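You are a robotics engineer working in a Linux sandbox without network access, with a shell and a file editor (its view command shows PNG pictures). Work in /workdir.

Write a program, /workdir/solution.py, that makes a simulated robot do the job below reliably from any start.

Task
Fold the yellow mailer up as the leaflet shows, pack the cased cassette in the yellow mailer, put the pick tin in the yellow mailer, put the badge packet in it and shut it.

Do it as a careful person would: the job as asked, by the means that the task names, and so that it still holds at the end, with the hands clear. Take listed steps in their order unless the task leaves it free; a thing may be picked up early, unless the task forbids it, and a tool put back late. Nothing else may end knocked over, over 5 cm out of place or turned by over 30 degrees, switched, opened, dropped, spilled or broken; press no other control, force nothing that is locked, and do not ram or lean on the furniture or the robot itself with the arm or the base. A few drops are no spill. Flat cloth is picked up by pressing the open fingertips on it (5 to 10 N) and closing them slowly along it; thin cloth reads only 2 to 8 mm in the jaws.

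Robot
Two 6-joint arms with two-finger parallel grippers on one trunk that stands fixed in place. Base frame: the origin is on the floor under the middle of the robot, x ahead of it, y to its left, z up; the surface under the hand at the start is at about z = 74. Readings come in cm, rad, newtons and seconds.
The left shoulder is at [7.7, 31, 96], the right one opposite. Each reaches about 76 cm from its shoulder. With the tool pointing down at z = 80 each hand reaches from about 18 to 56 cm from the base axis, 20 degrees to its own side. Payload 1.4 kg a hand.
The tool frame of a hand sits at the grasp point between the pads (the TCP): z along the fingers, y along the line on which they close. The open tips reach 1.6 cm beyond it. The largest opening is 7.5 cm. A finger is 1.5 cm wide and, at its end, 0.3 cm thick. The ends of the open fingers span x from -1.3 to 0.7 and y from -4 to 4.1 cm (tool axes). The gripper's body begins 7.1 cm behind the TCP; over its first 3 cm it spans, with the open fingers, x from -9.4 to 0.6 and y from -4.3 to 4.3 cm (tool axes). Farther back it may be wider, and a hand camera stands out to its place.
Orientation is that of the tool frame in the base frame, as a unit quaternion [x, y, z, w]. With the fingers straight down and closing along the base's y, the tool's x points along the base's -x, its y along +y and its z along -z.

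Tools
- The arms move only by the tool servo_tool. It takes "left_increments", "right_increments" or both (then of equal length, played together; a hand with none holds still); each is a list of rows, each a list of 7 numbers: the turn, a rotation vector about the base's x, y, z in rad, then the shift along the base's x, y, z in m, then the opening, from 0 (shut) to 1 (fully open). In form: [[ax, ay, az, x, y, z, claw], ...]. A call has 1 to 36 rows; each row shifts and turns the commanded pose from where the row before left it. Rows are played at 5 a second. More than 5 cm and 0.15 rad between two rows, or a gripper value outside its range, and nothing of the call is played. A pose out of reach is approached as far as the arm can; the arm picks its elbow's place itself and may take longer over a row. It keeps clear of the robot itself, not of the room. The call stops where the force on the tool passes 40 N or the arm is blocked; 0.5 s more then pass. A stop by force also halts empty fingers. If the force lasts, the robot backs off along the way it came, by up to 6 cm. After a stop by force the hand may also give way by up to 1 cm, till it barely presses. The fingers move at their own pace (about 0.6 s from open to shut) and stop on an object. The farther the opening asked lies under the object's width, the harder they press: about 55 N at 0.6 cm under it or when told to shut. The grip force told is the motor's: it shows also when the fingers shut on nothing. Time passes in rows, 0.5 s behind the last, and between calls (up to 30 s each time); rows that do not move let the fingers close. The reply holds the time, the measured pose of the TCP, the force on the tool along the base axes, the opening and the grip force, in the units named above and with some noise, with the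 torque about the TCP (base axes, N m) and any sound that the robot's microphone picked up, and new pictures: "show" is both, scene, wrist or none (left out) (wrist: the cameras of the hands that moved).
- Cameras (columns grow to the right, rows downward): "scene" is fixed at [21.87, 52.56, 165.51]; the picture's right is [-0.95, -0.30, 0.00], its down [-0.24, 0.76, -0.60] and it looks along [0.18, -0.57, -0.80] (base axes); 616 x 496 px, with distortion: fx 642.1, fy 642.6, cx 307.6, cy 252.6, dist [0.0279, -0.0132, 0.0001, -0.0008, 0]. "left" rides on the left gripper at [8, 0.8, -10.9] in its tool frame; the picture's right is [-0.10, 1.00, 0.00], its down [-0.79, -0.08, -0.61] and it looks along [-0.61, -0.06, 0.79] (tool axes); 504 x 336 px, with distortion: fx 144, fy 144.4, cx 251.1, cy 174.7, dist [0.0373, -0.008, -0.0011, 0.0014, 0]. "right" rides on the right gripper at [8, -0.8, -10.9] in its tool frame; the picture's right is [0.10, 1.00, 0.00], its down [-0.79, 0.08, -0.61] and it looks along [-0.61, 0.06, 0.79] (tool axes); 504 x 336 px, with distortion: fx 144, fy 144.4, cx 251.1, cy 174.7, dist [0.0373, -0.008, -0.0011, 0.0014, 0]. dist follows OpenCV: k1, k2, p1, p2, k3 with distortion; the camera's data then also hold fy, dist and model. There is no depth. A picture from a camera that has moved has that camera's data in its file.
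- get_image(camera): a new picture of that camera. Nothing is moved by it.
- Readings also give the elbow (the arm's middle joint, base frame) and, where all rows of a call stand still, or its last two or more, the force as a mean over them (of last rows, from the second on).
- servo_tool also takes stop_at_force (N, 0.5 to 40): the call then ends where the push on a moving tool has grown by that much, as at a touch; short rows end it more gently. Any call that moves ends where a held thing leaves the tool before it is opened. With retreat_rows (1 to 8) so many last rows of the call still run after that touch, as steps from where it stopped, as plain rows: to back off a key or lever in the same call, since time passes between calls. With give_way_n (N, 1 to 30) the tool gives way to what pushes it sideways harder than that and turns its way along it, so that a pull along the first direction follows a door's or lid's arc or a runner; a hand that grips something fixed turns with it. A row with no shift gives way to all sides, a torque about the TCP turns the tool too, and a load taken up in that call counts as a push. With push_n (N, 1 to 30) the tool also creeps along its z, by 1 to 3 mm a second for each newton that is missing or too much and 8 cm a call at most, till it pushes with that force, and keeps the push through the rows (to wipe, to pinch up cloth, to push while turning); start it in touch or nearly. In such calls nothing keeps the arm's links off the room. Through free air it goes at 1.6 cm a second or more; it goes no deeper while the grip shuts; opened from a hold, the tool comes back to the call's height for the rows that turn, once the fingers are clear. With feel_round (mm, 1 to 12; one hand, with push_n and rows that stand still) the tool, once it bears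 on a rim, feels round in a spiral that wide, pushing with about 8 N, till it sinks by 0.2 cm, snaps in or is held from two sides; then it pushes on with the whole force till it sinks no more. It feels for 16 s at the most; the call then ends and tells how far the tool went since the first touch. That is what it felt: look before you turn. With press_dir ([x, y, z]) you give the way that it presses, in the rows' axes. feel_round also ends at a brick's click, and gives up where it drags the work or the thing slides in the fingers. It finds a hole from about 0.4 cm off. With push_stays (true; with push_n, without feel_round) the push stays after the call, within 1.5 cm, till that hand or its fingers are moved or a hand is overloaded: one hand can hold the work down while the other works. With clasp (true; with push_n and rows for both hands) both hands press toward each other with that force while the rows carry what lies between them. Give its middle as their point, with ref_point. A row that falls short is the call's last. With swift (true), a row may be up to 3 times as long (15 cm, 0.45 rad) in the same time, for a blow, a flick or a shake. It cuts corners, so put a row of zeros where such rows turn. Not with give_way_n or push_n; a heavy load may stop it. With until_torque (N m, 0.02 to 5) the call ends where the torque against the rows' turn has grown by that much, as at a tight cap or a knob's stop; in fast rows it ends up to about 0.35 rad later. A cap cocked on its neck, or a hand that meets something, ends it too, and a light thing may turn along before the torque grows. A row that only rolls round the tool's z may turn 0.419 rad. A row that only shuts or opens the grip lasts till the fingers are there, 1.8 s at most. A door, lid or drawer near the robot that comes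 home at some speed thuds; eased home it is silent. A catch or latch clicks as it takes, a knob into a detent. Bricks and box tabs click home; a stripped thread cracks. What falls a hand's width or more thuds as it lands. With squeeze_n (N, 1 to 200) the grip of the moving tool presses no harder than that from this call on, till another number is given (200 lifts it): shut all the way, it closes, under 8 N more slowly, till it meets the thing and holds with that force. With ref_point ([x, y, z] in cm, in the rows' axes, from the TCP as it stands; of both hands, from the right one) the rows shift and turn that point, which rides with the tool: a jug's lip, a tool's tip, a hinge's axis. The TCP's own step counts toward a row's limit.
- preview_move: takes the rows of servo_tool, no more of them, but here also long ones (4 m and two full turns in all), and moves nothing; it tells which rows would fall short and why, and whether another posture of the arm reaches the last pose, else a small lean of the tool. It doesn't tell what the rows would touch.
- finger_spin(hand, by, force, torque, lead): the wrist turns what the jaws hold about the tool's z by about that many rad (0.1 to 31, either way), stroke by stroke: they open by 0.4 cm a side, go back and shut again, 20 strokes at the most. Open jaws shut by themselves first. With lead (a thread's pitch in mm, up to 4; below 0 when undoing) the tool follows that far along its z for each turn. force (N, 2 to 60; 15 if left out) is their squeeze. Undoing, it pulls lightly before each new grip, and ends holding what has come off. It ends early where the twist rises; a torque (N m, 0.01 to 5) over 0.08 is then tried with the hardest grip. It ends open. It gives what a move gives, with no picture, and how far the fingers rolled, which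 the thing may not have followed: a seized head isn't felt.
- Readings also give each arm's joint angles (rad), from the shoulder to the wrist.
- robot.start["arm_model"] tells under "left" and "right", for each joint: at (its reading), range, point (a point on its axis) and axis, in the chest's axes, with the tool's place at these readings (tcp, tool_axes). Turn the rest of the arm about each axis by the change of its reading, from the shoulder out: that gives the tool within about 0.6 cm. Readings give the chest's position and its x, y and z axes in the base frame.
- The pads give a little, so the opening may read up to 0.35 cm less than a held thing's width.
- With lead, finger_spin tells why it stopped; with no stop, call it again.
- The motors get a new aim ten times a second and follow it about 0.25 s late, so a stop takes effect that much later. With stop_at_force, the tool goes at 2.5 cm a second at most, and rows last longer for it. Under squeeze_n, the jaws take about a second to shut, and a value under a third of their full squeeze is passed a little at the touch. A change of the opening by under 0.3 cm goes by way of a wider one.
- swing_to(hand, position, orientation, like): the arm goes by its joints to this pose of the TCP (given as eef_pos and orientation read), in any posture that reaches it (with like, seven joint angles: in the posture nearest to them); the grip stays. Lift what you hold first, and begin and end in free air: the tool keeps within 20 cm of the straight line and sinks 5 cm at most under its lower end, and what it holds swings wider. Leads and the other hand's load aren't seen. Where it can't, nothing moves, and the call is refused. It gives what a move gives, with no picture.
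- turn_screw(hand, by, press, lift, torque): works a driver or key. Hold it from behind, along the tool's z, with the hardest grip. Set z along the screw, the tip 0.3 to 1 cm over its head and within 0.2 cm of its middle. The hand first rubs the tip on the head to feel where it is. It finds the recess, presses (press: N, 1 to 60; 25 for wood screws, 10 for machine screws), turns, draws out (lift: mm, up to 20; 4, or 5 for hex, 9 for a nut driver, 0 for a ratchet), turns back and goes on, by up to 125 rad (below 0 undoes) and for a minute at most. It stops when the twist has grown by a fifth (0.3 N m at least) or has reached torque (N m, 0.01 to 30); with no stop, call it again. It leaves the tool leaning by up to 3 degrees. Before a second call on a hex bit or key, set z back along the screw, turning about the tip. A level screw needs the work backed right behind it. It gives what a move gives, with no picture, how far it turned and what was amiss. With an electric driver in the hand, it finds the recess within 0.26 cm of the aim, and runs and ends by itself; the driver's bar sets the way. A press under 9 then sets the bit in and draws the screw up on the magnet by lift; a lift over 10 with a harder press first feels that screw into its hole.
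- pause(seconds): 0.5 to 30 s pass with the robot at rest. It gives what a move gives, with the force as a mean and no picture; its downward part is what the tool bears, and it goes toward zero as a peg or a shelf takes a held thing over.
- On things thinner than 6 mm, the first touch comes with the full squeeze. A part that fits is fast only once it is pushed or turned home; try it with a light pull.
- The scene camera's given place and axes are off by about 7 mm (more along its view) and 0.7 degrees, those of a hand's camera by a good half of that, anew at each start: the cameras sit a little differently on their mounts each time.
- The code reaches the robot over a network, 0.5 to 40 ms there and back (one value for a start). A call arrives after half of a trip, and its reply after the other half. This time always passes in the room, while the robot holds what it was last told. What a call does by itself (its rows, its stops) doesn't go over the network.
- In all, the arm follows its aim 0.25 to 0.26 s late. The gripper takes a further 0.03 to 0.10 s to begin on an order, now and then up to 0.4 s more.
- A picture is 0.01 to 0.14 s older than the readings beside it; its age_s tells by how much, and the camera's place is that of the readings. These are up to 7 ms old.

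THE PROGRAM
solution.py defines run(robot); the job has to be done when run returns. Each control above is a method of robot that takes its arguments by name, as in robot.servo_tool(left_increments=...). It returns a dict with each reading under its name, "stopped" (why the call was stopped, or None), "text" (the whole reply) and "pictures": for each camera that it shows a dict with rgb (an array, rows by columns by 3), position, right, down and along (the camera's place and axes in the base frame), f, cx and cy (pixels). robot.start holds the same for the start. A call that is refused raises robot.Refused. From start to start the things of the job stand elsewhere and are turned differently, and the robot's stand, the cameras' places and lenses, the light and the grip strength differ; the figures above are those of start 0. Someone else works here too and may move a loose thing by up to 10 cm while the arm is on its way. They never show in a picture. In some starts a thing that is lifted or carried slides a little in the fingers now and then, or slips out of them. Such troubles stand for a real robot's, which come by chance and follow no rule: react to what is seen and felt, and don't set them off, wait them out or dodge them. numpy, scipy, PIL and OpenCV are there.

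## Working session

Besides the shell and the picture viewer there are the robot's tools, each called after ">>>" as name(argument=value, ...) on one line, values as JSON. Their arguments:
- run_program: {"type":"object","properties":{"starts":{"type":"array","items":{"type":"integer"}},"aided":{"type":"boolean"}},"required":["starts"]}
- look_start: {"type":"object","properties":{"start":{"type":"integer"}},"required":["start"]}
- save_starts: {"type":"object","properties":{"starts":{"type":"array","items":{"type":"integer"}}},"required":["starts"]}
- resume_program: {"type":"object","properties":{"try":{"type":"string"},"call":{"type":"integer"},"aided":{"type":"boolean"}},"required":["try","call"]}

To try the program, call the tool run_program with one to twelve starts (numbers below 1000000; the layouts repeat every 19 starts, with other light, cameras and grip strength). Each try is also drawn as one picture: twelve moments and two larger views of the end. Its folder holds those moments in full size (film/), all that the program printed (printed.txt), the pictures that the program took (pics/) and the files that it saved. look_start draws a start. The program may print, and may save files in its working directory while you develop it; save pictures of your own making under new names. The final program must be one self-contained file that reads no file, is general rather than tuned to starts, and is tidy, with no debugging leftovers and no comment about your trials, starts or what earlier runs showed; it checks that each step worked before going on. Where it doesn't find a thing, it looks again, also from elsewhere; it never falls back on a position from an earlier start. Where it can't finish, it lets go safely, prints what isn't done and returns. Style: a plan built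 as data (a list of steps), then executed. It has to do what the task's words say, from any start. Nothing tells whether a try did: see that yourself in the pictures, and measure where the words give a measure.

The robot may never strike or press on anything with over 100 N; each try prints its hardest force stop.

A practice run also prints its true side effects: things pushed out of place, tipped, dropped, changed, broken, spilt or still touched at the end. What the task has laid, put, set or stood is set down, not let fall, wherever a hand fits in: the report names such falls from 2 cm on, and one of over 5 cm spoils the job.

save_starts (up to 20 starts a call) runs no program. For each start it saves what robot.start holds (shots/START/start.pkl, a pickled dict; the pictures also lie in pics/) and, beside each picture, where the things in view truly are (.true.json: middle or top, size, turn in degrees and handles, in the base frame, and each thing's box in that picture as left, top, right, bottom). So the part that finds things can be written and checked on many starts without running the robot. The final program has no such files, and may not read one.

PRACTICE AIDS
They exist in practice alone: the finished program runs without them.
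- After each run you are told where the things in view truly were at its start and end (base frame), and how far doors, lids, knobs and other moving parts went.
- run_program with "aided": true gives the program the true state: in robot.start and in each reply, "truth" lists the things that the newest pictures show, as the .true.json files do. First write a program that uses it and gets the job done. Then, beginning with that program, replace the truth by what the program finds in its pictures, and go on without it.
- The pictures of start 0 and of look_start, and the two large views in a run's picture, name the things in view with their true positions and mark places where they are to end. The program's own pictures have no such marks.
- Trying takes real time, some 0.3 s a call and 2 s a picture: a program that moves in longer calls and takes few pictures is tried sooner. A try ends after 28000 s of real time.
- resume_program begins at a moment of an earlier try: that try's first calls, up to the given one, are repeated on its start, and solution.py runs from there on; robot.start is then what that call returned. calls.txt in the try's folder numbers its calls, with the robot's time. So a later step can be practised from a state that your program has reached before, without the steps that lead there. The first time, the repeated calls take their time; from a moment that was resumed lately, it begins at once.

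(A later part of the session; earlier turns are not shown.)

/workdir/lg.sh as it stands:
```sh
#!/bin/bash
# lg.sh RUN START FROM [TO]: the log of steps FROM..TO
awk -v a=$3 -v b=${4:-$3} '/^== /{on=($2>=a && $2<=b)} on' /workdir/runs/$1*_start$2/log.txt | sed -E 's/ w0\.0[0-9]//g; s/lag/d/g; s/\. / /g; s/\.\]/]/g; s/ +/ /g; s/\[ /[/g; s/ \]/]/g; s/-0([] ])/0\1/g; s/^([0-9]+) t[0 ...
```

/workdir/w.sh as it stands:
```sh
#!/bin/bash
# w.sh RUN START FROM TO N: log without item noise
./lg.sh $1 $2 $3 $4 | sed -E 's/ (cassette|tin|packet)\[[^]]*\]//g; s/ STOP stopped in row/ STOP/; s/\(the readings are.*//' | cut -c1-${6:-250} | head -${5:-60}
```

>>> run_program(starts=[200,210,202,204,208,207], aided=true)

```text
start 200: the program ran to its end; ended at 216 s after 265 calls; force stops 0; side effects: none; picture: runs/095_start200/film.png
truly, at the start (base frame, cm): yellow mailer middle [27.3, 4.9, 74.1], turned -65.0 degrees; cased cassette middle [43.7, -29.6, 77.4], turned -3.0 degrees; yellow mailer inside top [27.6, 5.1, 74.3], turned -65.0 degrees; pick tin middle [49.7, 34.9, 74.8], turned -50.0 degrees; badge packet middle [34.1, 32.8, 74.8], turned -130.0 degrees; yellow mailer left back ear middle [30.9, 19.5, 74.1], turned to 0.0 degrees (shut 90.0, open 0.0); yellow mailer right front ear middle [23.6, -9.6, 74.1], turned to -0.0 degrees (shut 90.0, open 0.0); yellow mailer right outer wall middle [32.7, -6.9, 74.1], turned to -0.0 degrees (shut 90.0, open 0.0); yellow mailer left lid wing middle [39.9, 22.8, 74.1], turned to 0.0 degrees (shut 90.0, open 0.0); yellow mailer right wall top middle [34.4, -10.5, 74.1], turned to 0.0 degrees (shut 90.0, open 0.0); yellow mailer front wall middle [18.6, 0.9, 74.1], turned to -0.0 degrees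 (shut 90.0, open 0.0); yellow mailer right inner wall middle [36.1, -14.0, 74.1], turned to 0.0 degrees (shut 90.0, open 0.0); yellow mailer left outer wall middle [21.8, 16.7, 74.1], turned to -0.0 degrees (shut 90.0, open 0.0); yellow mailer left wall top middle [20.2, 20.4, 74.1], turned to 0.0 degrees (shut 90.0, open 0.0); yellow mailer back wall middle [36.0, 9.0, 74.1], turned to -0.0 degrees (shut 90.0, open 0.0); yellow mailer right back ear middle [40.7, -1.7, 74.1], turned to 0.0 degrees (shut 90.0, open 0.0)
truly, at the end (base frame, cm): yellow mailer middle [32.0, 2.8, 74.2], turned -96.0 degrees; cased cassette middle [32.1, -29.3, 77.4], turned 0.0 degrees; yellow mailer inside top [32.4, 2.7, 74.3], turned -96.0 degrees; pick tin middle [49.7, 34.9, 74.8], turned -50.0 degrees; badge packet middle [34.5, 33.8, 74.8], turned 180.0 degrees; yellow mailer left inner wall middle [34.1, 23.6, 74.2], turned to -0.0 degrees (shut 90.0, open 0.0); yellow mailer left wall top middle [33.7, 19.7, 74.2], turned to 0.3 degrees (shut 90.0, open 0.0); yellow mailer right inner wall middle [30.0, -18.0, 74.2], turned to -0.0 degrees (shut 90.0, open 0.0); yellow mailer right wall top middle [30.4, -14.1, 74.2], turned to 0.3 degrees (shut 90.0, open 0.0); yellow mailer left outer wall middle [33.3, 15.7, 74.1], turned to -0.0 degrees (shut 90.0, open 0.0); yellow mailer right outer wall middle [30.8, -10.2, 74.1], turned to -0.0 degrees (shut 90.0, open 0.0); yellow mailer right back ear middle [40.3, -9.7, 74.2], turned to 0.1 degrees (shut 90.0, open 0.0); yellow mailer left back ear middle [42.5, 13.5, 74.2], turned to 0.2 degrees (shut 90.0, open 0.0); yellow mailer left front ear middle [23.8, 15.3, 74.2], turned to 0.1 degrees (shut 90.0, open 0.0); yellow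 mailer right front ear middle [21.5, -7.9, 74.2], turned to 0.1 degrees (shut 90.0, open 0.0); yellow mailer right lid wing middle [49.8, -9.9, 74.2], turned to 0.1 degrees (shut 90.0, open 0.0)
truly, parts that move: yellow mailer left back ear turns from 90 (shut) to 0 (open) degrees: 0 at the start, 0 to 0.2 on the way, 0.2 at the end; yellow mailer right front ear turns from 90 (shut) to 0 (open) degrees: -0 at the start, -0 to 0.1 on the way, 0.1 at the end; yellow mailer right outer wall turns from 90 (shut) to 0 (open) degrees: -0 at the start, -0 to -0 on the way, -0 at the end; yellow mailer left lid wing turns from 90 (shut) to 0 (open) degrees: 0 at the start, 0 to 0.1 on the way, 0.1 at the end; yellow mailer right wall top turns from 90 (shut) to 0 (open) degrees: 0 at the start, 0 to 0.3 on the way, 0.3 at the end; yellow mailer front wall turns from 90 (shut) to 0 (open) degrees: -0 at the start, -0 to 0.1 on the way, 0.1 at the end; yellow mailer right inner wall turns from 90 (shut) to 0 (open) degrees: 0 at the start, 0 to 0 on the way, -0 at the end; yellow mailer left outer wall turns from 90 (shut) to 0 (open) degrees: -0 at the start, -0 to -0 on the way, -0 at the end
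Not yet done: square the blank up.
Not yet done: square the blank up.
Not yet done: square the blank up.
Not yet done: square the blank up.
Not yet done: square the blank up.
Not yet done: square the blank up.
Not yet done: square the blank up.
Not yet done: square the blank up.
FAILED at 4 square the blank up t 215.5

start 210: the program ran to its end; ended at 254 s after 219 calls; force stops 0; side effects: mailer is still touched; picture: runs/095_start210/film.png
truly, at the start (base frame, cm): yellow mailer middle [42.7, 8.6, 74.1], turned -105.0 degrees; cased cassette middle [43.9, -31.1, 77.4], turned 5.0 degrees; yellow mailer inside top [43.1, 8.5, 74.3], turned -105.0 degrees; pick tin middle [57.3, 37.4, 74.8], turned 33.0 degrees; badge packet middle [36.1, 37.6, 74.8], turned -1.0 degrees; yellow mailer left front ear middle [36.6, 22.3, 74.1], turned to -0.0 degrees (shut 90.0, open 0.0); yellow mailer left outer wall middle [46.0, 21.2, 74.1], turned to -0.0 degrees (shut 90.0, open 0.0); yellow mailer left wall top middle [47.0, 25.1, 74.1], turned to 0.0 degrees (shut 90.0, open 0.0); yellow mailer front wall middle [33.5, 11.0, 74.1], turned to -0.0 degrees (shut 90.0, open 0.0); yellow mailer left inner wall middle [48.0, 28.9, 74.1], turned to 0.0 degrees (shut 90.0, open 0.0); yellow mailer right front ear middle [30.7, -0.3, 74.1], turned to -0.0 degrees (shut 90.0, open 0.0); yellow mailer right wall top middle [38.5, -7.8, 74.1], turned to 0.0 degrees (shut 90.0, open 0.0); yellow mailer right inner wall middle [37.5, -11.6, 74.1], turned to 0.0 degrees (shut 90.0, open 0.0); yellow mailer left back ear middle [54.8, 17.5, 74.1], turned to 0.0 degrees (shut 90.0, open 0.0); yellow mailer right outer wall middle [39.5, -3.9, 74.1],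 turned to -0.0 degrees (shut 90.0, open 0.0); purple plug middle [43.4, 46.1, 74.6], turned 0.0 degrees
truly, at the end (base frame, cm): yellow mailer middle [37.9, 1.1, 74.1], turned -91.0 degrees; cased cassette middle [36.5, -30.6, 77.4], turned -1.0 degrees; yellow mailer inside top [38.3, 1.1, 74.3], turned -91.0 degrees; pick tin middle [57.3, 37.4, 74.8], turned 33.0 degrees; badge packet middle [36.1, 37.6, 74.8], turned -1.0 degrees; yellow mailer right back ear middle [45.1, -8.1, 78.3], turned to 89.3 degrees (shut 90.0, open 0.0); yellow mailer back wall middle [46.9, 0.9, 76.1], turned to 32.5 degrees (shut 90.0, open 0.0); yellow mailer right outer wall middle [37.6, -11.9, 74.1], turned to 0.0 degrees (shut 90.0, open 0.0); yellow mailer front wall middle [31.7, 1.3, 77.8], turned to 85.6 degrees (shut 90.0, open 0.0); yellow mailer right front ear middle [31.1, -10.3, 77.6], turned to -8.3 degrees (shut 90.0, open 0.0); yellow mailer right wall top middle [37.5, -15.9, 74.2], turned to 0.2 degrees (shut 90.0, open 0.0); yellow mailer left back ear middle [45.5, 10.0, 78.3], turned to 88.4 degrees (shut 90.0, open 0.0); yellow mailer lid middle [54.8, 0.8, 81.1], turned to -0.5 degrees (shut 90.0, open 0.0); yellow mailer right lid wing middle [54.5, -10.2, 81.1], turned to 0.1 degrees (shut 90.0, open 0.0); yellow mailer right inner wall middle [37.4, -19.8, 74.2], turned to -0.1 degrees (shut 90.0, open 0.0); yellow mailer left front ear middle [31.6, 12.9, 77.6], turned to -8.3 degrees (shut 90.0, open 0.0)
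truly, parts that move: yellow mailer left front ear turns from 90 (shut) to 0 (open) degrees: -0 at the start, -20.1 to 1.6 on the way, -8.3 at the end; yellow mailer left outer wall turns from 90 (shut) to 0 (open) degrees: -0 at the start, -0 to 4.8 on the way, 0.1 at the end; yellow mailer left wall top turns from 90 (shut) to 0 (open) degrees: 0 at the start, -0.2 to 0.2 on the way, 0 at the end; yellow mailer front wall turns from 90 (shut) to 0 (open) degrees: -0 at the start, -0 to 143.8 on the way, 85.6 at the end; yellow mailer left inner wall turns from 90 (shut) to 0 (open) degrees: 0 at the start, 0 to 0.2 on the way, 0.1 at the end; yellow mailer right front ear turns from 90 (shut) to 0 (open) degrees: -0 at the start, -20.1 to -0 on the way, -8.3 at the end; yellow mailer right wall top turns from 90 (shut) to 0 (open) degrees: 0 at the start, 0 to 0.3 on the way, 0.2 at the end; yellow mailer right inner wall turns from 90 (shut) to 0 (open) degrees: 0 at the start, -0.1 to 0 on the way, -0.1 at the end
Not yet done: raise the back wall halfway.
stopped before 13 t 253.6

start 202: the program ran to its end; ended at 262 s after 215 calls; force stops 0; side effects: mailer is still touched; picture: runs/095_start202/film.png
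truly, at the start (base frame, cm): yellow mailer middle [34.1, -0.6, 74.1], turned -107.0 degrees; cased cassette middle [41.4, -32.4, 77.4], turned -41.0 degrees; yellow mailer inside top [34.5, -0.8, 74.3], turned -107.0 degrees; pick tin middle [59.6, 20.8, 74.8], turned 5.0 degrees; badge packet middle [48.0, 32.3, 74.8], turned 97.0 degrees; yellow plug middle [27.4, 51.8, 74.6], turned 0.0 degrees; yellow mailer right back ear middle [39.6, -14.6, 74.1], turned to 0.0 degrees (shut 90.0, open 0.0); blue plug middle [30.4, 47.7, 74.6], turned 0.0 degrees; red plug middle [24.4, 52.1, 74.6], turned 0.0 degrees; yellow mailer right outer wall middle [30.2, -13.1, 74.1], turned to -0.0 degrees (shut 90.0, open 0.0); yellow mailer right wall top middle [29.1, -16.9, 74.1], turned to 0.0 degrees (shut 90.0, open 0.0); purple plug middle [33.4, 46.1, 74.6], turned 0.0 degrees; yellow mailer right inner wall middle [27.9, -20.6, 74.1], turned to 0.0 degrees (shut 90.0, open 0.0); yellow mailer right lid wing middle [48.9, -16.7, 74.1], turned to 0.0 degrees (shut 90.0, open 0.0); modular synthesiser middle [43.3, 66.5, 77.1], turned -90.0 degrees; yellow mailer back wall middle [43.2, -3.5, 74.1], turned to -0.0 degrees (shut 90.0, open 0.0)
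truly, at the end (base frame, cm): yellow mailer middle [37.7, -4.5, 74.1], turned -91.0 degrees; cased cassette middle [54.1, -32.8, 77.4], turned -21.0 degrees; yellow mailer inside top [38.1, -4.5, 74.3], turned -91.0 degrees; pick tin middle [59.6, 20.8, 74.8], turned 5.0 degrees; badge packet middle [48.0, 32.3, 74.8], turned 97.0 degrees; yellow mailer right back ear middle [45.1, -13.7, 78.3], turned to 88.4 degrees (shut 90.0, open 0.0); yellow mailer back wall middle [46.7, -4.6, 76.1], turned to 32.0 degrees (shut 90.0, open 0.0); yellow mailer right outer wall middle [37.5, -17.5, 74.1], turned to 0.0 degrees (shut 90.0, open 0.0); yellow mailer front wall middle [31.5, -4.4, 77.8], turned to 86.0 degrees (shut 90.0, open 0.0); yellow mailer right front ear middle [31.0, -16.0, 77.6], turned to -9.2 degrees (shut 90.0, open 0.0); yellow mailer right wall top middle [37.5, -21.5, 74.2], turned to 0.1 degrees (shut 90.0, open 0.0); yellow mailer left back ear middle [45.3, 4.5, 78.3], turned to 88.8 degrees (shut 90.0, open 0.0); yellow mailer lid middle [54.7, -4.7, 81.0], turned to -0.4 degrees (shut 90.0, open 0.0); yellow mailer right lid wing middle [54.5, -15.6, 81.0], turned to 0.0 degrees (shut 90.0, open 0.0); yellow mailer right inner wall middle [37.4, -25.4, 74.2], turned to -0.1 degrees (shut 90.0, open 0.0); yellow mailer left outer wall middle [37.9, 8.5, 74.2], turned to 0.1 degrees (shut 90.0, open 0.0)
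truly, parts that move: yellow mailer right back ear turns from 90 (shut) to 0 (open) degrees: 0 at the start, 0 to 172 on the way, 88.4 at the end; yellow mailer right outer wall turns from 90 (shut) to 0 (open) degrees: -0 at the start, -0.1 to 0.9 on the way, 0 at the end; yellow mailer right wall top turns from 90 (shut) to 0 (open) degrees: 0 at the start, 0 to 0.1 on the way, 0.1 at the end; yellow mailer right inner wall turns from 90 (shut) to 0 (open) degrees: 0 at the start, -0.1 to 0 on the way, -0.1 at the end; yellow mailer right lid wing turns from 90 (shut) to 0 (open) degrees: 0 at the start, 0 to 0.1 on the way, 0 at the end; yellow mailer back wall turns from 90 (shut) to 0 (open) degrees: -0 at the start, -0 to 92.3 on the way, 32 at the end; yellow mailer left outer wall turns from 90 (shut) to 0 (open) degrees: -0 at the start, -0.1 to 4.2 on the way, 0.1 at the end; yellow mailer left wall top turns from 90 (shut) to 0 (open) degrees: 0 at the start, 0 to 0.1 on the way, 0.1 at the end
stopped before 13 t 261.6

start 204: the program ran to its end; ended at 407 s after 346 calls; force stops 0; side effects: mailer is still touched; picture: runs/095_start204/film.png
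truly, at the start (base frame, cm): yellow mailer middle [44.2, -7.7, 74.1], turned -109.0 degrees; cased cassette middle [47.1, -42.4, 77.4], turned -21.0 degrees; yellow mailer inside top [44.6, -7.8, 74.3], turned -109.0 degrees; pick tin middle [69.8, 14.3, 74.8], turned 36.0 degrees; badge packet middle [51.2, 26.2, 74.8], turned 70.0 degrees; red plug middle [34.4, 42.1, 74.6], turned 0.0 degrees; yellow plug middle [37.4, 41.8, 74.6], turned 0.0 degrees; blue plug middle [40.4, 37.7, 74.6], turned 0.0 degrees; yellow mailer right front ear middle [31.5, -15.7, 74.1], turned to -0.0 degrees (shut 90.0, open 0.0); purple plug middle [43.4, 36.1, 74.6], turned 0.0 degrees; modular synthesiser middle [53.3, 56.5, 77.1], turned -90.0 degrees; yellow mailer right outer wall middle [40.0, -20.0, 74.1], turned to -0.0 degrees (shut 90.0, open 0.0); yellow mailer right wall top middle [38.7, -23.8, 74.1], turned to 0.0 degrees (shut 90.0, open 0.0); yellow mailer right inner wall middle [37.4, -27.5, 74.1], turned to 0.0 degrees (shut 90.0, open 0.0); yellow mailer front wall middle [35.2, -4.6, 74.1], turned to -0.0 degrees (shut 90.0, open 0.0); yellow mailer right back ear middle [49.3, -21.8, 74.1], turned to 0.0 degrees (shut 90.0, open 0.0)
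truly, at the end (base frame, cm): yellow mailer middle [38.3, -4.6, 74.1], turned -90.0 degrees; cased cassette middle [46.0, -43.6, 77.4], turned 0.0 degrees; yellow mailer inside top [38.7, -4.6, 74.3], turned -90.0 degrees; pick tin middle [60.6, 18.1, 74.8], turned 2.0 degrees; badge packet middle [50.4, 27.0, 74.8], turned 0.0 degrees; yellow mailer right back ear middle [45.8, -13.6, 78.2], turned to 89.4 degrees (shut 90.0, open 0.0); yellow mailer back wall middle [47.3, -4.6, 76.0], turned to 31.1 degrees (shut 90.0, open 0.0); yellow mailer right outer wall middle [38.3, -17.6, 74.1], turned to 0.0 degrees (shut 90.0, open 0.0); yellow mailer front wall middle [32.1, -4.6, 77.8], turned to 85.9 degrees (shut 90.0, open 0.0); yellow mailer right front ear middle [31.8, -16.3, 77.6], turned to -8.9 degrees (shut 90.0, open 0.0); yellow mailer right wall top middle [38.3, -21.6, 74.2], turned to 0.1 degrees (shut 90.0, open 0.0); yellow mailer left back ear middle [45.8, 4.4, 78.2], turned to 90.1 degrees (shut 90.0, open 0.0); yellow mailer lid middle [55.4, -4.5, 80.9], turned to -0.3 degrees (shut 90.0, open 0.0); yellow mailer right lid wing middle [55.4, -15.5, 80.8], turned to 0.1 degrees (shut 90.0, open 0.0); yellow mailer right inner wall middle [38.4, -25.5, 74.2], turned to -0.0 degrees (shut 90.0, open 0.0); yellow mailer left front ear middle [31.6, 7.0, 77.6], turned to -8.9 degrees (shut 90.0, open 0.0)
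truly, parts that move: yellow mailer right front ear turns from 90 (shut) to 0 (open) degrees: -0 at the start, -21.5 to -0 on the way, -8.9 at the end; yellow mailer right outer wall turns from 90 (shut) to 0 (open) degrees: -0 at the start, -0.1 to 0.8 on the way, 0 at the end; yellow mailer right wall top turns from 90 (shut) to 0 (open) degrees: 0 at the start, 0 to 0.2 on the way, 0.1 at the end; yellow mailer right inner wall turns from 90 (shut) to 0 (open) degrees: 0 at the start, 0 to 0 on the way, -0 at the end; yellow mailer front wall turns from 90 (shut) to 0 (open) degrees: -0 at the start, -0 to 144.4 on the way, 85.9 at the end; yellow mailer right back ear turns from 90 (shut) to 0 (open) degrees: 0 at the start, 0 to 172 on the way, 89.4 at the end; yellow mailer left front ear turns from 90 (shut) to 0 (open) degrees: -0 at the start, -21.5 to 1.4 on the way, -8.9 at the end; yellow mailer left outer wall turns from 90 (shut) to 0 (open) degrees: -0 at the start, -0 to 3.1 on the way, 0 at the end
Not yet done: square the blank up.
Trouble (fold the right back ear): the finger does not get under the right back ear.
Not yet done: fold the right back ear.
Trouble (fold the right back ear): the finger does not get under the right back ear.
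Not yet done: fold the right back ear.
stopped before 13 t 407.4

start 208: the program ran to its end; ended at 320 s after 253 calls; force stops 0; side effects: mailer is still touched; picture: runs/095_start208/film.png
truly, at the start (base frame, cm): yellow mailer middle [24.7, -12.9, 74.1], turned -79.0 degrees; cased cassette middle [50.4, -41.9, 77.4], turned -1.0 degrees; yellow mailer inside top [25.1, -12.8, 74.3], turned -79.0 degrees; pick tin middle [38.3, 17.5, 74.8], turned 12.0 degrees; badge packet middle [51.2, 7.6, 74.8], turned -22.0 degrees; yellow mailer right back ear middle [36.2, -22.5, 74.1], turned to 0.0 degrees (shut 90.0, open 0.0); yellow mailer left wall top middle [21.5, 3.8, 74.1], turned to 0.0 degrees (shut 90.0, open 0.0); yellow mailer left back ear middle [31.8, 0.3, 74.1], turned to 0.0 degrees (shut 90.0, open 0.0); yellow mailer left outer wall middle [22.3, -0.1, 74.1], turned to -0.0 degrees (shut 90.0, open 0.0); yellow mailer left inner wall middle [20.8, 7.7, 74.1], turned to 0.0 degrees (shut 90.0, open 0.0); yellow mailer right outer wall middle [27.2, -25.6, 74.1], turned to -0.0 degrees (shut 90.0, open 0.0); yellow mailer back wall middle [34.1, -11.1, 74.1], turned to -0.0 degrees (shut 90.0, open 0.0); yellow mailer right wall top middle [27.9, -29.5, 74.1], turned to 0.0 degrees (shut 90.0, open 0.0); yellow mailer right lid wing middle [45.4, -20.0, 74.1], turned to 0.0 degrees (shut 90.0, open 0.0); yellow mailer right inner wall middle [28.7, -33.4, 74.1], turned to 0.0 degrees (shut 90.0, open 0.0); yellow mailer left lid wing middle [41.3, 1.4, 74.1], turned to 0.0 degrees (shut 90.0, open 0.0)
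truly, at the end (base frame, cm): yellow mailer middle [36.3, -4.0, 74.1], turned -91.0 degrees; cased cassette middle [50.4, -41.9, 77.4], turned -1.0 degrees; yellow mailer inside top [36.7, -4.0, 74.3], turned -91.0 degrees; pick tin middle [23.5, 24.1, 74.8], turned 81.0 degrees; badge packet middle [57.8, 17.1, 74.8], turned -79.0 degrees; yellow mailer right back ear middle [43.7, -13.1, 78.2], turned to 89.7 degrees (shut 90.0, open 0.0); yellow mailer back wall middle [45.3, -4.1, 76.1], turned to 31.5 degrees (shut 90.0, open 0.0); yellow mailer right outer wall middle [36.2, -17.0, 74.2], turned to 0.0 degrees (shut 90.0, open 0.0); yellow mailer front wall middle [30.1, -3.9, 77.8], turned to 85.9 degrees (shut 90.0, open 0.0); yellow mailer right front ear middle [29.6, -15.5, 77.6], turned to -9.0 degrees (shut 90.0, open 0.0); yellow mailer right wall top middle [36.1, -21.0, 74.2], turned to 0.4 degrees (shut 90.0, open 0.0); yellow mailer left back ear middle [43.9, 5.0, 78.2], turned to 88.8 degrees (shut 90.0, open 0.0); yellow mailer lid middle [53.3, -4.2, 80.9], turned to -0.5 degrees (shut 90.0, open 0.0); yellow mailer right lid wing middle [53.2, -15.1, 80.9], turned to 0.1 degrees (shut 90.0, open 0.0); yellow mailer right inner wall middle [36.1, -24.9, 74.2], turned to -0.0 degrees (shut 90.0, open 0.0); yellow mailer left front ear middle [29.9, 7.7, 77.6], turned to -9.0 degrees (shut 90.0, open 0.0)
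truly, parts that move: yellow mailer right back ear turns from 90 (shut) to 0 (open) degrees: 0 at the start, 0 to 172 on the way, 89.7 at the end; yellow mailer left wall top turns from 90 (shut) to 0 (open) degrees: 0 at the start, -0.2 to 0 on the way, 0 at the end; yellow mailer left back ear turns from 90 (shut) to 0 (open) degrees: 0 at the start, 0 to 172 on the way, 88.8 at the end; yellow mailer left outer wall turns from 90 (shut) to 0 (open) degrees: -0 at the start, -0.1 to 3.8 on the way, 0.1 at the end; yellow mailer left inner wall turns from 90 (shut) to 0 (open) degrees: 0 at the start, 0 to 0.2 on the way, 0.2 at the end; yellow mailer right outer wall turns from 90 (shut) to 0 (open) degrees: -0 at the start, -0 to 0.2 on the way, 0 at the end; yellow mailer back wall turns from 90 (shut) to 0 (open) degrees: -0 at the start, -0 to 92.3 on the way, 31.5 at the end; yellow mailer right wall top turns from 90 (shut) to 0 (open) degrees: 0 at the start, 0 to 0.9 on the way, 0.4 at the end
Trouble (make room for folding): the left fingers read 0.0 cm.
Not yet done: make room for folding.
stopped before 13 t 320.0

start 207: the program ran to its end; ended at 278 s after 224 calls; force stops 0; side effects: mailer is still touched; picture: runs/095_start207/film.png
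truly, at the start (base frame, cm): yellow mailer middle [27.9, -7.2, 74.1], turned -107.0 degrees; cased cassette middle [32.8, -40.0, 77.4], turned 11.0 degrees; yellow mailer inside top [28.2, -7.3, 74.3], turned -107.0 degrees; pick tin middle [20.7, 12.5, 74.8], turned 18.0 degrees; badge packet middle [33.2, 25.3, 74.8], turned -42.0 degrees; yellow mailer left wall top middle [32.8, 9.1, 74.1], turned to 0.0 degrees (shut 90.0, open 0.0); yellow mailer left outer wall middle [31.6, 5.3, 74.1], turned to -0.0 degrees (shut 90.0, open 0.0); yellow mailer left inner wall middle [33.9, 12.8, 74.1], turned to 0.0 degrees (shut 90.0, open 0.0); yellow mailer left front ear middle [22.2, 6.7, 74.1], turned to -0.0 degrees (shut 90.0, open 0.0); yellow mailer left back ear middle [40.2, 1.2, 74.1], turned to 0.0 degrees (shut 90.0, open 0.0); yellow mailer right back ear middle [33.5, -21.0, 74.1], turned to 0.0 degrees (shut 90.0, open 0.0); yellow mailer right outer wall middle [24.1, -19.6, 74.1], turned to -0.0 degrees (shut 90.0, open 0.0); yellow mailer back wall middle [37.0, -9.9, 74.1], turned to -0.0 degrees (shut 90.0, open 0.0); yellow mailer front wall middle [18.7, -4.4, 74.1], turned to -0.0 degrees (shut 90.0, open 0.0); yellow mailer right wall top middle [23.0, -23.4, 74.1], turned to 0.0 degrees (shut 90.0, open 0.0); yellow mailer left lid wing middle [49.1, -2.2, 74.1], turned to 0.0 degrees (shut 90.0, open 0.0)
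truly, at the end (base frame, cm): yellow mailer middle [37.0, -0.5, 74.1], turned -91.0 degrees; cased cassette middle [32.8, -40.0, 77.4], turned 11.0 degrees; yellow mailer inside top [37.4, -0.5, 74.3], turned -91.0 degrees; pick tin middle [55.9, 20.8, 74.8], turned 74.0 degrees; badge packet middle [51.0, 31.4, 74.8], turned -39.0 degrees; yellow mailer right back ear middle [44.3, -9.7, 78.2], turned to 89.5 degrees (shut 90.0, open 0.0); yellow mailer back wall middle [46.0, -0.7, 76.1], turned to 31.6 degrees (shut 90.0, open 0.0); yellow mailer right outer wall middle [36.7, -13.5, 74.2], turned to 0.2 degrees (shut 90.0, open 0.0); yellow mailer front wall middle [30.8, -0.4, 77.8], turned to 86.1 degrees (shut 90.0, open 0.0); yellow mailer right front ear middle [30.2, -12.0, 77.6], turned to -9.6 degrees (shut 90.0, open 0.0); yellow mailer right wall top middle [36.6, -17.5, 74.2], turned to -0.0 degrees (shut 90.0, open 0.0); yellow mailer left back ear middle [44.7, 8.4, 78.2], turned to 88.6 degrees (shut 90.0, open 0.0); yellow mailer lid middle [54.0, -0.8, 81.0], turned to -0.5 degrees (shut 90.0, open 0.0); yellow mailer right lid wing middle [53.8, -11.8, 80.9], turned to 0.1 degrees (shut 90.0, open 0.0); yellow mailer right inner wall middle [36.6, -21.4, 74.2], turned to -0.0 degrees (shut 90.0, open 0.0); yellow mailer left outer wall middle [37.2, 12.5, 74.2], turned to 0.2 degrees (shut 90.0, open 0.0)
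truly, parts that move: yellow mailer left wall top turns from 90 (shut) to 0 (open) degrees: 0 at the start, -0.2 to 0.2 on the way, 0 at the end; yellow mailer left outer wall turns from 90 (shut) to 0 (open) degrees: -0 at the start, -0 to 4.9 on the way, 0.2 at the end; yellow mailer left inner wall turns from 90 (shut) to 0 (open) degrees: 0 at the start, 0 to 0.2 on the way, 0 at the end; yellow mailer left front ear turns from 90 (shut) to 0 (open) degrees: -0 at the start, -22.5 to 0.3 on the way, -9.6 at the end; yellow mailer left back ear turns from 90 (shut) to 0 (open) degrees: 0 at the start, 0 to 172 on the way, 88.6 at the end; yellow mailer right back ear turns from 90 (shut) to 0 (open) degrees: 0 at the start, 0 to 172 on the way, 89.5 at the end; yellow mailer right outer wall turns from 90 (shut) to 0 (open) degrees: -0 at the start, -0.1 to 0.5 on the way, 0.2 at the end; yellow mailer back wall turns from 90 (shut) to 0 (open) degrees: -0 at the start, -0.1 to 92.3 on the way, 31.6 at the end
stopped before 13 t 277.6
```

```bash
cd /workdir && cp solution_094.py solution.py && ./w.sh 095 200 4 4 75 210
```

```text
== 4 square the blank up call 57 t 69
 LOOK1 pics..27 ok 0.96/351 0.2s M[26.5 3.9 74 -65.5] err[-0.8 -1 -0.5] 
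61 1296 R[12.1 0 12.1] d[-0.1 0 -0.1] F[2 -6 -1] L[-9.8 6.2 11.9] d[-0.1 -0.1 0.1] F[-2 -1 -1]
 LOOK2 pics..30 ok 0.94/383 0.2s M[26.3 3.9 74 -65.5] err[-1 -1 -0.5] 
65 1298 R[12.2 0.4 2.4] d[-0.1 -0.3 -0.4] F[0 -2 2] L[-9.9 6.3 2] d[-0.1 -0.2 0] F[1 -1 3]
66 1299 R[12.1 0.5 0.2] d[-0.1 -0.4 -1.4] F[1 -1 9] L[-9.9 6.2 0.4] d[-0.1 -0.1 -1.6] F[-3 0 17]
67 1300>1055 R[12.3 0.5 0.3] d[0.3 -1 -1.5] F[-1 2 8] L[-9.9 6.3 0.4] d[1.2 1.2 -1.6] F[-5 -4 14]
68 1300>1055 R[12.4 0.4 0.2] d[1.1 -2.1 -1.5] F[-2 2 6] L[-9.8 6.5 0.5] d[3.4 3.2 -1.6] F[-5 -5 12]
69 1300>1055 R[13.4 -0.5 0.3] d[1.1 -2.8 -1.6] F[-1 5 8] L[-7.1 9.1 0.6] d[3.8 3.7 -1.6] F[-8 -7 8] M[28.6 4.3 74.1 -74 0]
70 1300>1055 R[13.8 -1.5 0.2] d[1.2 -2.9 -1.6] F[-1 6 7] L[-4 11.8 0.7] d[3.3 3.1 -1.6] F[-7 -4 8] M[30.2 3.7 74.1 -84 0]
71 1300>1055 R[14.2 -2 0.2] d[1.2 -3.3 -1.6] F[-1 5 6] L[-2.1 13.4 0.7] d[3 2.6 -1.7] F[-10 -10 10] M[31.1 3.4 74.1 -89 0]
72 1300>1055 R[14.3 -2.4 0.2] d[1.3 -3.6 -1.6] F[-1 3 9] L[-0.4 14.3 0.8] d[2.7 2.4 -1.7] F[-5 -4 7] M[31.9 3.1 74.1 -94 0]
73 1300>1055 R[14.2 -2.7 0.2] d[1.1 -3.1 -1.6] F[-1 2 8] L[1 15.1 0.8] d[2.9 2.4 -1.7] F[-7 -5 8] M[32.5 2.8 74.1 -97 0]
74 1300>1055 R[14.3 -2.7 0.2] d[1.2 -3.5 -1.6] F[-1 4 8] L[1.1 15.1 0.8] d[2.8 2.3 -1.7] F[-4 -2 7]
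75 1300>1055 R[14.2 -2.7 0.2] d[1 -3.1 -1.6] F[1 -2 8] L[1.1 15.1 0.8] d[2.8 2.2 -1.7] F[-8 -5 7]
76 1300>1055 R[14.3 -2.7 0.2] d[1.1 -3.5 -1.6] F[-3 6 6] L[1.1 15.1 0.8] d[2.8 2.1 -1.7] F[-4 0 7]
77 1300>1055 R[14.2 -2.7 0.2] d[0.9 -3 -1.6] F[1 -1 8] L[1.1 15.1 0.7] d[2.7 2.1 -1.6] F[-8 -4 9]
78 1300>1055 R[14.3 -2.7 0.2] d[1 -3.4 -1.6] F[-1 5 7] L[1.1 15.1 0.8] d[2.7 2 -1.7] F[-2 -1 9]
79 1300>1065 R[14.2 -2.5 0.2] d[0.2 -0.9 -1.4] F[2 -4 9] L[1 15 0.7] d[0.3 0.1 -1.7] F[4 3 7]
80 1302>1078 R[20.7 4 16.7] d[0.3 0.1 0.4] F[-2 4 2] w3.97 L[-21 4.3 16.7] d[0 -0.2 0.3] F[2 5 2] w4.05
 LOOK3 pics..33 ok 0.92/407 0.2s M[31.5 1.8 74 -98] err[-1 -1 -1] 
# Not yet done: square the blank up.
 LOOK4 pics..36 ok 0.92/403 0.2s M[31.5 1.8 74 -98] err[-1 -1 -1] 
87 1296 R[12.2 0.3 11.8] d[-0.2 -0.2 0.2] F[6 -4 -1] L[-12 0.4 11.9] d[0 -0.4 0.1] F[1 2 1]
 LOOK5 pics..39 ok 0.91/446 0.3s M[31.4 1.8 74 -97.9] err[-1.1 -1 -0.9] 
91 1298 R[11.9 0.2 2.2] d[0.1 -0.2 -0.2] F[-1 0 2] L[-12.1 0.3 1.8] d[0.1 -0.2 0.2] F[-1 0 1]
92 1299 R[12 0.3 0.2] d[0 -0.2 -1.4] F[1 -1 13] L[-12.1 0.4 0.4] d[0.1 -0.3 -1.6] F[-1 -2 11]
93 1300>1055 R[11.9 0.2 0.2] d[0.1 -0.1 -1.4] F[1 -1 10] L[-12 0.3 0.4] d[0.1 -1 -1.6] F[-2 2 12]
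94 1300>1055 R[12 0.3 0.2] d[0 -0.2 -1.4] F[1 -2 9] L[-12 0.2 0.4] d[0.1 -2.2 -1.7] F[-2 4 12]
95 1300>1055 R[11.9 0.2 0.2] d[0.1 -0.2 -1.4] F[2 -1 10] L[-11.9 0.1 0.4] d[0.1 -3.8 -1.7] F[-2 5 12]
96 1300>1055 R[11.9 0.2 0.2] d[0.1 -0.2 -1.4] F[2 -1 9] L[-12 -0.1 0.4] d[0.2 -5.5 -1.8] F[-4 6 11]
97 1300>1055 R[12 0.3 0.2] d[0 -0.2 -1.3] F[2 -1 9] L[-12 -0.2 0.4] d[0.3 -5.5 -1.8] F[-5 5 12]
98 1300>1055 R[11.9 0.3 0.2] d[-0.1 -0.1 -1.3] F[2 -1 8] L[-12 0 0.4] d[0.3 -4 -1.8] F[-3 1 11]
99 1300>1055 R[11.9 0.2 0.2] d[-0.2 0 -1.3] F[3 -2 9] L[-11.9 -0.1 0.4] d[0.4 -5.9 -1.8] F[-5 7 13]
100 1300>1055 R[11.9 0.2 0.2] d[-0.3 0.1 -1.3] F[3 -2 8] L[-12 -0.1 0.4] d[0.4 -4.6 -1.8] F[-3 0 12]
101 1300>1055 R[11.9 0.2 0.2] d[-0.3 0.1 -1.3] F[4 -1 7] L[-12 -0.1 0.4] d[0.4 -4.6 -1.8] F[-4 2 12]
102 1300>1055 R[11.9 0.2 0.2] d[-0.4 0.2 -1.3] F[4 -2 9] L[-12 -0.1 0.4] d[0.4 -4.6 -1.8] F[-3 3 11]
103 1300>1055 R[11.9 0.2 0.2] d[-0.5 0.3 -1.3] F[3 -2 8] L[-12 -0.1 0.4] d[0.4 -4.6 -1.8] F[-4 1 11]
104 1300>1055 R[11.9 0.2 0.2] d[-0.5 0.3 -1.3] F[3 -2 8] L[-12 -0.1 0.4] d[0.4 -4.6 -1.8] F[-4 2 12]
105 1300>1065 R[11.9 0.2 0.2] d[-0.1 0.1 -1.3] F[3 -1 9] L[-12 -0.1 0.4] d[0.4 -4.6 -1.8] F[-2 3 12]
106 1302>1078 R[21.1 4 17] d[-0.1 0 0] F[-2 3 1] w4.01 L[-21 4 16.9] d[0 0 0.1] F[0 2 0] w3.97
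 LOOK6 pics..42 ok 0.92/407 0.2s M[31.5 1.8 74 -97.8] err[-0.9 -1 -0.8] 
# Not yet done: square the blank up.
 LOOK7 pics..45 ok 0.93/407 0.2s M[31.4 1.8 74 -97.8] err[-1 -1 -0.8] 
113 1296 R[12.2 0 12.2] d[-0.2 0.1 -0.2] F[5 -4 -1] L[-12.2 0.4 11.9] d[0.2 -0.3 0.1] F[-1 -1 0]
 LOOK8 pics..48 ok 0.91/442 0.2s M[31.4 1.8 74 -97.6] err[-1 -1 -0.6] 
117 1298 R[12.2 0.2 2.5] d[-0.2 -0.1 -0.5] F[1 0 3] L[-12.1 0.4 2] d[0.1 -0.3 0] F[1 0 3]
118 1299 R[12.1 0.2 0.2] d[-0.2 -0.2 -1.4] F[4 -2 9] L[-12.1 0.2 0.4] d[0.1 -0.2 -1.5] F[0 -2 11]
119 1300>1055 R[12.1 0.2 0.2] d[-0.2 -0.1 -1.4] F[3 -2 9] L[-12.1 0.2 0.4] d[0.1 -0.8 -1.6] F[-1 3 12]
120 1300>1055 R[12.1 0.2 0.2] d[-0.3 -0.1 -1.4] F[3 -2 7] L[-12 0.1 0.4] d[0.1 -1.9 -1.6] F[-3 5 15]
121 1300>1055 R[12.1 0.2 0.2] d[-0.4 -0.1 -1.4] F[3 -1 9] L[-12 0 0.4] d[0.2 -3.4 -1.7] F[-2 5 11]
122 1300>1055 R[12.1 0.2 0.2] d[-0.5 -0.1 -1.3] F[4 0 11] L[-12 -0.2 0.4] d[0.2 -5 -1.7] F[-3 7 11]
123 1300>1055 R[12.1 0.2 0.2] d[-0.6 0 -1.3] F[4 -1 10] L[-12 -0.2 0.4] d[0.2 -5.1 -1.7] F[-4 6 12]
124 1300>1055 R[12.1 0.2 0.2] d[-0.8 0.1 -1.3] F[5 -3 9] L[-12 -0.3 0.4] d[0.3 -5.6 -1.8] F[-4 7 10]
125 1300>1055 R[12.1 0.2 0.2] d[-1 0.2 -1.2] F[4 -1 9] L[-12 -0.2 0.3] d[0.3 -4.3 -1.8] F[-4 1 13]
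126 1300>1055 R[12.1 0.2 0.2] d[-1.2 0.3 -1.2] F[5 -2 8] L[-12 -0.2 0.3] d[0.3 -4.4 -1.8] F[-4 2 14]
127 1300>1055 R[12 0.2 0.2] d[-1.4 0.3 -1.2] F[5 -1 8] L[-12 -0.2 0.3] d[0.3 -4.4 -1.8] F[-3 0 13]
128 1300>1055 R[12 0.2 0.2] d[-1.5 0.4 -1.2] F[4 0 9] L[-12 -0.2 0.3] d[0.3 -4.4 -1.8] F[-3 2 14]
129 1300>1055 R[12 0.2 0.2] d[-1.7 0.5 -1.2] F[5 -1 9] L[-12 -0.2 0.3] d[0.3 -4.4 -1.8] F[-3 1 13]
130 1300>1055 R[12 0.2 0.2] d[-1.8 0.5 -1.2] F[6 -1 10] L[-12 -0.2 0.3] d[0.3 -4.3 -1.8] F[-4 1 14]
131 1300>1065 R[12.2 0.3 0.2] d[-0.4 0 -1.3] F[-1 1 8] L[-12 -0.2 0.3] d[0.3 -4.3 -1.8] F[-5 2 14]
132 1302>1078 R[20.8 4.2 17.3] d[0.2 -0.2 -0.3] F[-3 1 1] w3.95 L[-20.8 3.9 16.9] d[-0.2 0.1 0.1] F[1 -2 -1] w3.96
 LOOK9 pics..51 ok 0.92/405 0.2s M[31.4 1.8 74 -97.6] err[-1 -1 -0.6] 
# Not yet done: square the blank up.
 LOOK10 pics..54 ok 0.92/404 0.2s M[31.4 1.8 74 -97.6] err[-1 -1 -0.6] 
139 1296 R[12.1 0.2 12.5] d[-0.1 -0.1 -0.5] F[4 -4 0] L[-12 -0.1 11.9] d[0 0.1 0.1] F[-2 -7 -1]
 LOOK11 pics..57 ok 0.92/451 0.2s M[31.3 1.8 74 -97.4] err[-1.1 -1 -0.4] 
143 1298 R[11.8 0.4 2.5] d[0.2 -0.3 -0.5] F[1 1 3] L[-12 0.1 2.2] d[0 -0.1 -0.2] F[0 0 3]
144 1299 R[11.9 0.4 0.2] d[0.1 -0.3 -1.4] F[4 -4 11] L[-11.9 0.2 0.3] d[-0.1 -0.1 -1.5] F[-2 -3 14]
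145 1300>1055 R[11.9 0.4 0.2] d[0.1 -0.2 -1.4] F[0 -1 9] L[-11.9 0.2 0.3] d[-0.1 -0.7 -1.5] F[-1 2 12]
146 1300>1055 R[11.9 0.4 0.2] d[0.2 -0.3 -1.4] F[2 1 10] L[-11.9 0.1 0.3] d[-0.1 -1.8 -1.6] F[-2 2 12]
147 1300>1055 R[11.9 0.3 0.2] d[0.2 -0.4 -1.4] F[0 1 9] L[-11.8 0 0.3] d[-0.2 -3.1 -1.7] F[-3 3 13]
148 1300>1055 R[11.9 0.3 0.2] d[0.2 -0.4 -1.4] F[-1 1 10] L[-11.8 -0.2 0.3] d[-0.2 -4.7 -1.7] F[-4 6 11]
149 1300>1055 R[11.9 0.3 0.2] d[0.2 -0.4 -1.4] F[0 1 9] L[-11.8 -0.2 0.3] d[-0.1 -4.8 -1.7] F[-4 5 13]
150 1300>1055 R[11.9 0.3 0.2] d[0.1 -0.3 -1.3] F[0 -1 9] L[-11.8 -0.3 0.4] d[0 -5.3 -1.8] F[-4 6 12]
```

```bash
cd /workdir && for s in 207 210 202 204 208; do echo "--- $s"; ./w.sh 095 $s 9 9 16 200; done; head -5 runs/094_start200/calls.txt | cut -c1-300
```

```text
--- 207
== 9 crease the front wall call 149 t 169
150 1662>1594 R[9 9.5 11.6] d[0 -0.1 0] F[-2 4 1] w3.01 (lF[0 -5 14])
 LOOK13 pics..63 ok 0.70/455 0.4s M[37.2 0.2 73.9 -90] err[-0.3 -0.1 0] 
154 1662>1596 R[9 9.4 4.9] d[0 -0.1 -0.4] F[1 -1 1] w3.01 (lF[0 -5 14])
155 1662>1597 R[8.9 9.3 4.8] d[0.1 0 -0.2] F[1 -2 0] w0.18 (lF[0 -6 14])
156 1663>978 L[-16.6 -2.2 10.5] d[0.3 0.1 0] F[0 2 -3] w7.48
157 1664 L[-6.8 -7.7 1.8] d[-0.1 0.1 -0.3] F[-2 -1 2]
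158 1665 L[-7 -7.6 0.1] d[0 0 -1.9] F[-6 -8 27]
159 1668 R[9.1 -1.8 15.3] d[-0.1 -0.3 0.3] F[-1 4 -3] w0.18 (lF[-7 -10 28]) | low=5 fw=56 M[34.8 0 79.1 -91 56]
160 1669 R[9.1 6.2 10.6] d[-0.1 0 -0.2] F[4 -7 -1] w0.18 (lF[-5 -9 25]) | fw=24 M[37.1 0 76.6 -91 24]
161 1670 L[-12.1 -7.6 11.9] d[0.1 -0.1 0.1] F[-1 -1 -3] | low=1
162 1671 R[8.9 9.4 4.8] d[0.1 0 -0.2] F[6 -13 0] w0.18 M[37.7 0.1 74.2 -90 1]
 LOOK14 pics..66 ok 0.67/577 0.4s M[37.2 -0.1 74 -89.6] err[-0.5 -0.2 0.4] fw=27(24)
166 1584>1040 L[-16.5 -1.9 1.6] d[0 0 -0.1] F[1 -2 3] w7.48
167 1584>1042 L[-16.5 -1.8 0.2] d[0 -0.2 -1.3] F[-3 -7 16] w7.47
168 1674>1610 R[8.7 9.3 4.6] d[0 0 -0.1] F[0 0 0] w3.00 (lF[-2 -6 16])
--- 210
== 9 crease the front wall call 130 t 134
131 1662>1594 R[9 9.7 11.9] d[0.1 -0.2 -0.3] F[-3 5 2] w2.99 (lF[-1 -6 15])
 LOOK13 pics..60 ok 0.74/445 0.3s M[40.5 2.1 73.8 -90] err[0.1 0.6 0] 
135 1662>1596 R[9.2 9.6 4.8] d[-0.2 0 -0.2] F[-2 3 1] w2.99 (lF[-1 -6 15])
136 1662>1597 R[9.1 9.5 4.7] d[0 0 -0.1] F[1 -3 -1] w0.21 (lF[-1 -5 14])
137 1663>978 L[-16.6 -1.2 10.1] d[0.2 -0.3 0.4] F[0 1 -2] w7.48
138 1664 L[-6.8 -7.4 1.6] d[-0.2 -0.2 -0.1] F[-1 0 4]
139 1665 L[-6.9 -7.5 0.1] d[0 -0.1 -1.9] F[-6 -9 26]
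140 1668 R[9.7 -1.8 14.9] d[-0.6 -0.1 0.8] F[0 2 -1] w0.21 (lF[-5 -9 27]) | low=5 fw=54 rbe=87 bw=24 M[37.5 1 79 -93 54]
141 1669 R[9.6 6.5 10.1] d[-0.5 -0.1 0.3] F[2 -3 0] w0.21 (lF[-5 -9 22]) | fw=23 bw=21 M[40.1 1 76.5 -91 23]
142 1670 L[-11.9 -7.7 11.6] d[-0.1 0.1 0.5] F[2 1 -2] | low=1
143 1671 R[9.2 10 5] d[-0.2 -0.4 -0.4] F[-1 2 2] w0.21 M[41.1 1.4 74.4 -91 1]
 LOOK14 pics..63 ok 0.70/571 0.4s M[41.4 1.9 74.1 -90.7] err[0.3 0.5 0.3] fw=23(23)
147 1584>1040 L[-16.4 -1.9 1.8] d[-0.1 -0.1 -0.3] F[0 -1 2] w7.50
148 1584>1042 L[-16.5 -1.9 0.3] d[0 0 -1.4] F[0 -6 17] w7.49
149 1674>1610 R[9 9.2 3.8] d[-0.2 -0.3 -0.2] F[0 -1 1] w3.00 (lF[0 -5 16])
--- 202
== 9 crease the front wall call 140 t 153
141 1662>1594 R[9 9.4 11.8] d[0.1 -0.2 -0.2] F[1 -4 -1] w3.02
 LOOK12 pics..60 ok 0.73/471 0.3s M[38.2 -3.9 73.9 -89.6] err[-0.6 0 -0.6] 
145 1662>1596 R[9.1 9.4 4.7] d[-0.1 -0.2 -0.2] F[0 -1 1] w3.02
146 1662>1597 R[9.1 9.4 4.8] d[0 -0.2 -0.2] F[0 1 1] w0.21
147 1663>978 L[-16.5 -1.7 10.3] d[0.1 0.2 0.3] F[-1 -1 -3] w7.49
148 1664 L[-6.9 -7.6 1.7] d[-0.1 0 -0.2] F[-1 0 4]
149 1665 L[-6.9 -7.5 0.2] d[-0.1 -0.1 -1.9] F[-7 -9 22]
150 1668 R[9.6 -2 15.1] d[-0.5 -0.2 0.4] F[0 1 -2] w0.21 (lF[-5 -7 18]) | bw=27 fw=54 M[36 -4.5 79 -93 55]
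151 1669 R[9.6 6.3 10.4] d[-0.5 -0.2 0] F[0 0 1] w0.21 (lF[-4 -7 16]) | bw=24 low=4 fw=23 M[38.6 -4.4 76.5 -91 23]
152 1670 L[-12.1 -7.7 11.6] d[0.1 0.1 0.4] F[2 2 -3] | low=1
153 1671 R[9 9.5 4.8] d[0.1 -0.2 -0.2] F[2 -4 1] w0.21 M[39.1 -3.6 74.2 -90 0]
 LOOK13 pics..63 ok 0.66/622 0.4s M[38.5 -3.7 74 -90.2] err[-0.6 -0.1 -0.2] fw=24(23)
157 1584>1040 L[-16.3 -1.8 1.7] d[-0.1 -0.1 -0.2] F[1 1 4] w7.49
158 1584>1042 L[-16.3 -1.9 0.3] d[-0.2 -0.1 -1.4] F[-1 -3 14] w7.49
159 1674>1610 R[9.1 9.4 4.5] d[0.1 -0.2 -0.2] F[1 -2 1] w2.99 (lF[-1 -5 14])
--- 204
== 9 crease the front wall call 271 t 300
272 1662>1594 R[9 9.4 11.9] d[0 -0.1 -0.2] F[0 1 -1] w3.01
 LOOK25 pics..106 ok 0.82/517 0.3s M[40.8 -3.8 74 -90.1] err[0 0 -0.1] fw=-8(0)
276 1662>1596 R[8.9 9.5 5.2] d[0 -0.3 -0.5] F[-3 5 0] w3.01
277 1662>1597 R[9 9.3 5] d[0 -0.1 -0.4] F[1 0 1] w0.23
278 1663>978 L[-16.3 -1.9 10.1] d[0 0.1 0.5] F[3 3 -2] w7.54
279 1664 L[-6.9 -7.3 1.7] d[-0.1 -0.3 -0.2] F[-1 -1 2]
280 1665 L[-6.9 -7.4 0.2] d[0 -0.2 -1.9] F[-6 -7 18]
281 1668 R[9.6 -2.3 14.9] d[-0.5 0 0.5] F[0 2 -2] w0.23 (lF[-4 -5 16]) | fw=51 bw=29 M[38.1 -4.4 79 -93 52]
282 1669 R[9.4 6.2 10.5] d[-0.4 -0.2 -0.1] F[4 -6 0] w0.23 (lF[-2 -5 11]) | fw=23 low=3 bw=23 M[40.6 -4.2 76.5 -90 23]
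283 1670 L[-12.1 -7.5 11.8] d[0.1 -0.1 0.2] F[1 1 -2]
284 1671 R[8.9 9.3 5.1] d[0.1 -0.1 -0.4] F[1 -3 0] w0.23 M[40.9 -3.6 74.2 -90 0]
 LOOK26 pics..109 ok 0.77/632 0.4s M[40.9 -3.7 73.9 -90.2] err[0 -0.1 -0.2] fw=19(23)
288 1584>1040 L[-16.2 -1.9 1.7] d[-0.3 -0.1 -0.2] F[0 0 2] w7.48
289 1584>1042 L[-16.2 -1.9 0.3] d[-0.2 -0.1 -1.4] F[-1 -3 9] w7.47 | low=0
290 1674>1610 R[9 9.4 4.9] d[0.1 -0.2 -0.3] F[0 -3 0] w3.02
--- 208
== 9 crease the front wall call 179 t 216
180 1662>1594 R[9 9.7 12] d[0 -0.3 -0.5] F[2 -9 -1] w3.00 (lF[-1 -5 15])
 LOOK13 pics..71 ok 0.85/481 0.3s M[38.1 -4.3 74 -88.6] err[-0.2 -0.3 -0.6] 
184 1662>1596 R[9.1 9.4 5] d[-0.1 -0.1 -0.4] F[-1 1 1] w3.00 (lF[-3 -5 15])
185 1662>1597 R[9 9.3 4.8] d[0 0 -0.2] F[0 -2 1] w0.22 (lF[-2 -5 16])
186 1663>978 L[-16.9 -1.4 10.5] d[0.1 0.2 0.1] F[0 0 -2] w7.48
187 1664 L[-6.9 -7.6 1.7] d[-0.1 0 -0.2] F[-1 2 3]
188 1665 L[-7 -7.6 0.1] d[0 0 -1.9] F[-7 -8 20]
189 1668 R[9.3 -2 15] d[-0.3 -0.2 0.5] F[1 2 0] w0.22 (lF[-6 -5 18]) | bw=28 fw=54 M[35.6 -4.5 79.1 -91 54]
190 1669 R[9.2 6.3 10.4] d[-0.2 -0.1 0] F[2 -5 -1] w0.22 (lF[-3 -5 16]) | low=4 bw=24 fw=23 M[38.1 -4.4 76.5 -88 23]
191 1670 L[-12 -7.8 11.7] d[0 0.2 0.3] F[2 1 -2]
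192 1671 R[8.9 9.4 4.9] d[0.1 -0.1 -0.3] F[-1 0 1] w0.22 | low=0 M[38.4 -4 74.2 -88 0]
 LOOK14 pics..74 ok 0.84/613 0.4s M[38.3 -4.3 74 -88.4] err[-0.1 -0.3 -0.4] fw=24(23)
196 1584>1040 L[-16.2 -2 1.5] d[-0.3 0.1 0] F[1 1 2] w7.49
197 1584>1042 L[-16.3 -2.1 0.2] d[-0.2 0.2 -1.3] F[-1 -4 14] w7.49
198 1674>1610 R[8.9 9.3 4.8] d[0.1 -0.1 -0.2] F[0 -2 0] w3.01 (lF[-1 -4 13])
1 0.0 s get_image
2 0.1 s get_image
3 0.2 s get_image
4 2.5 s servo_tool
5 2.5 s get_image
```

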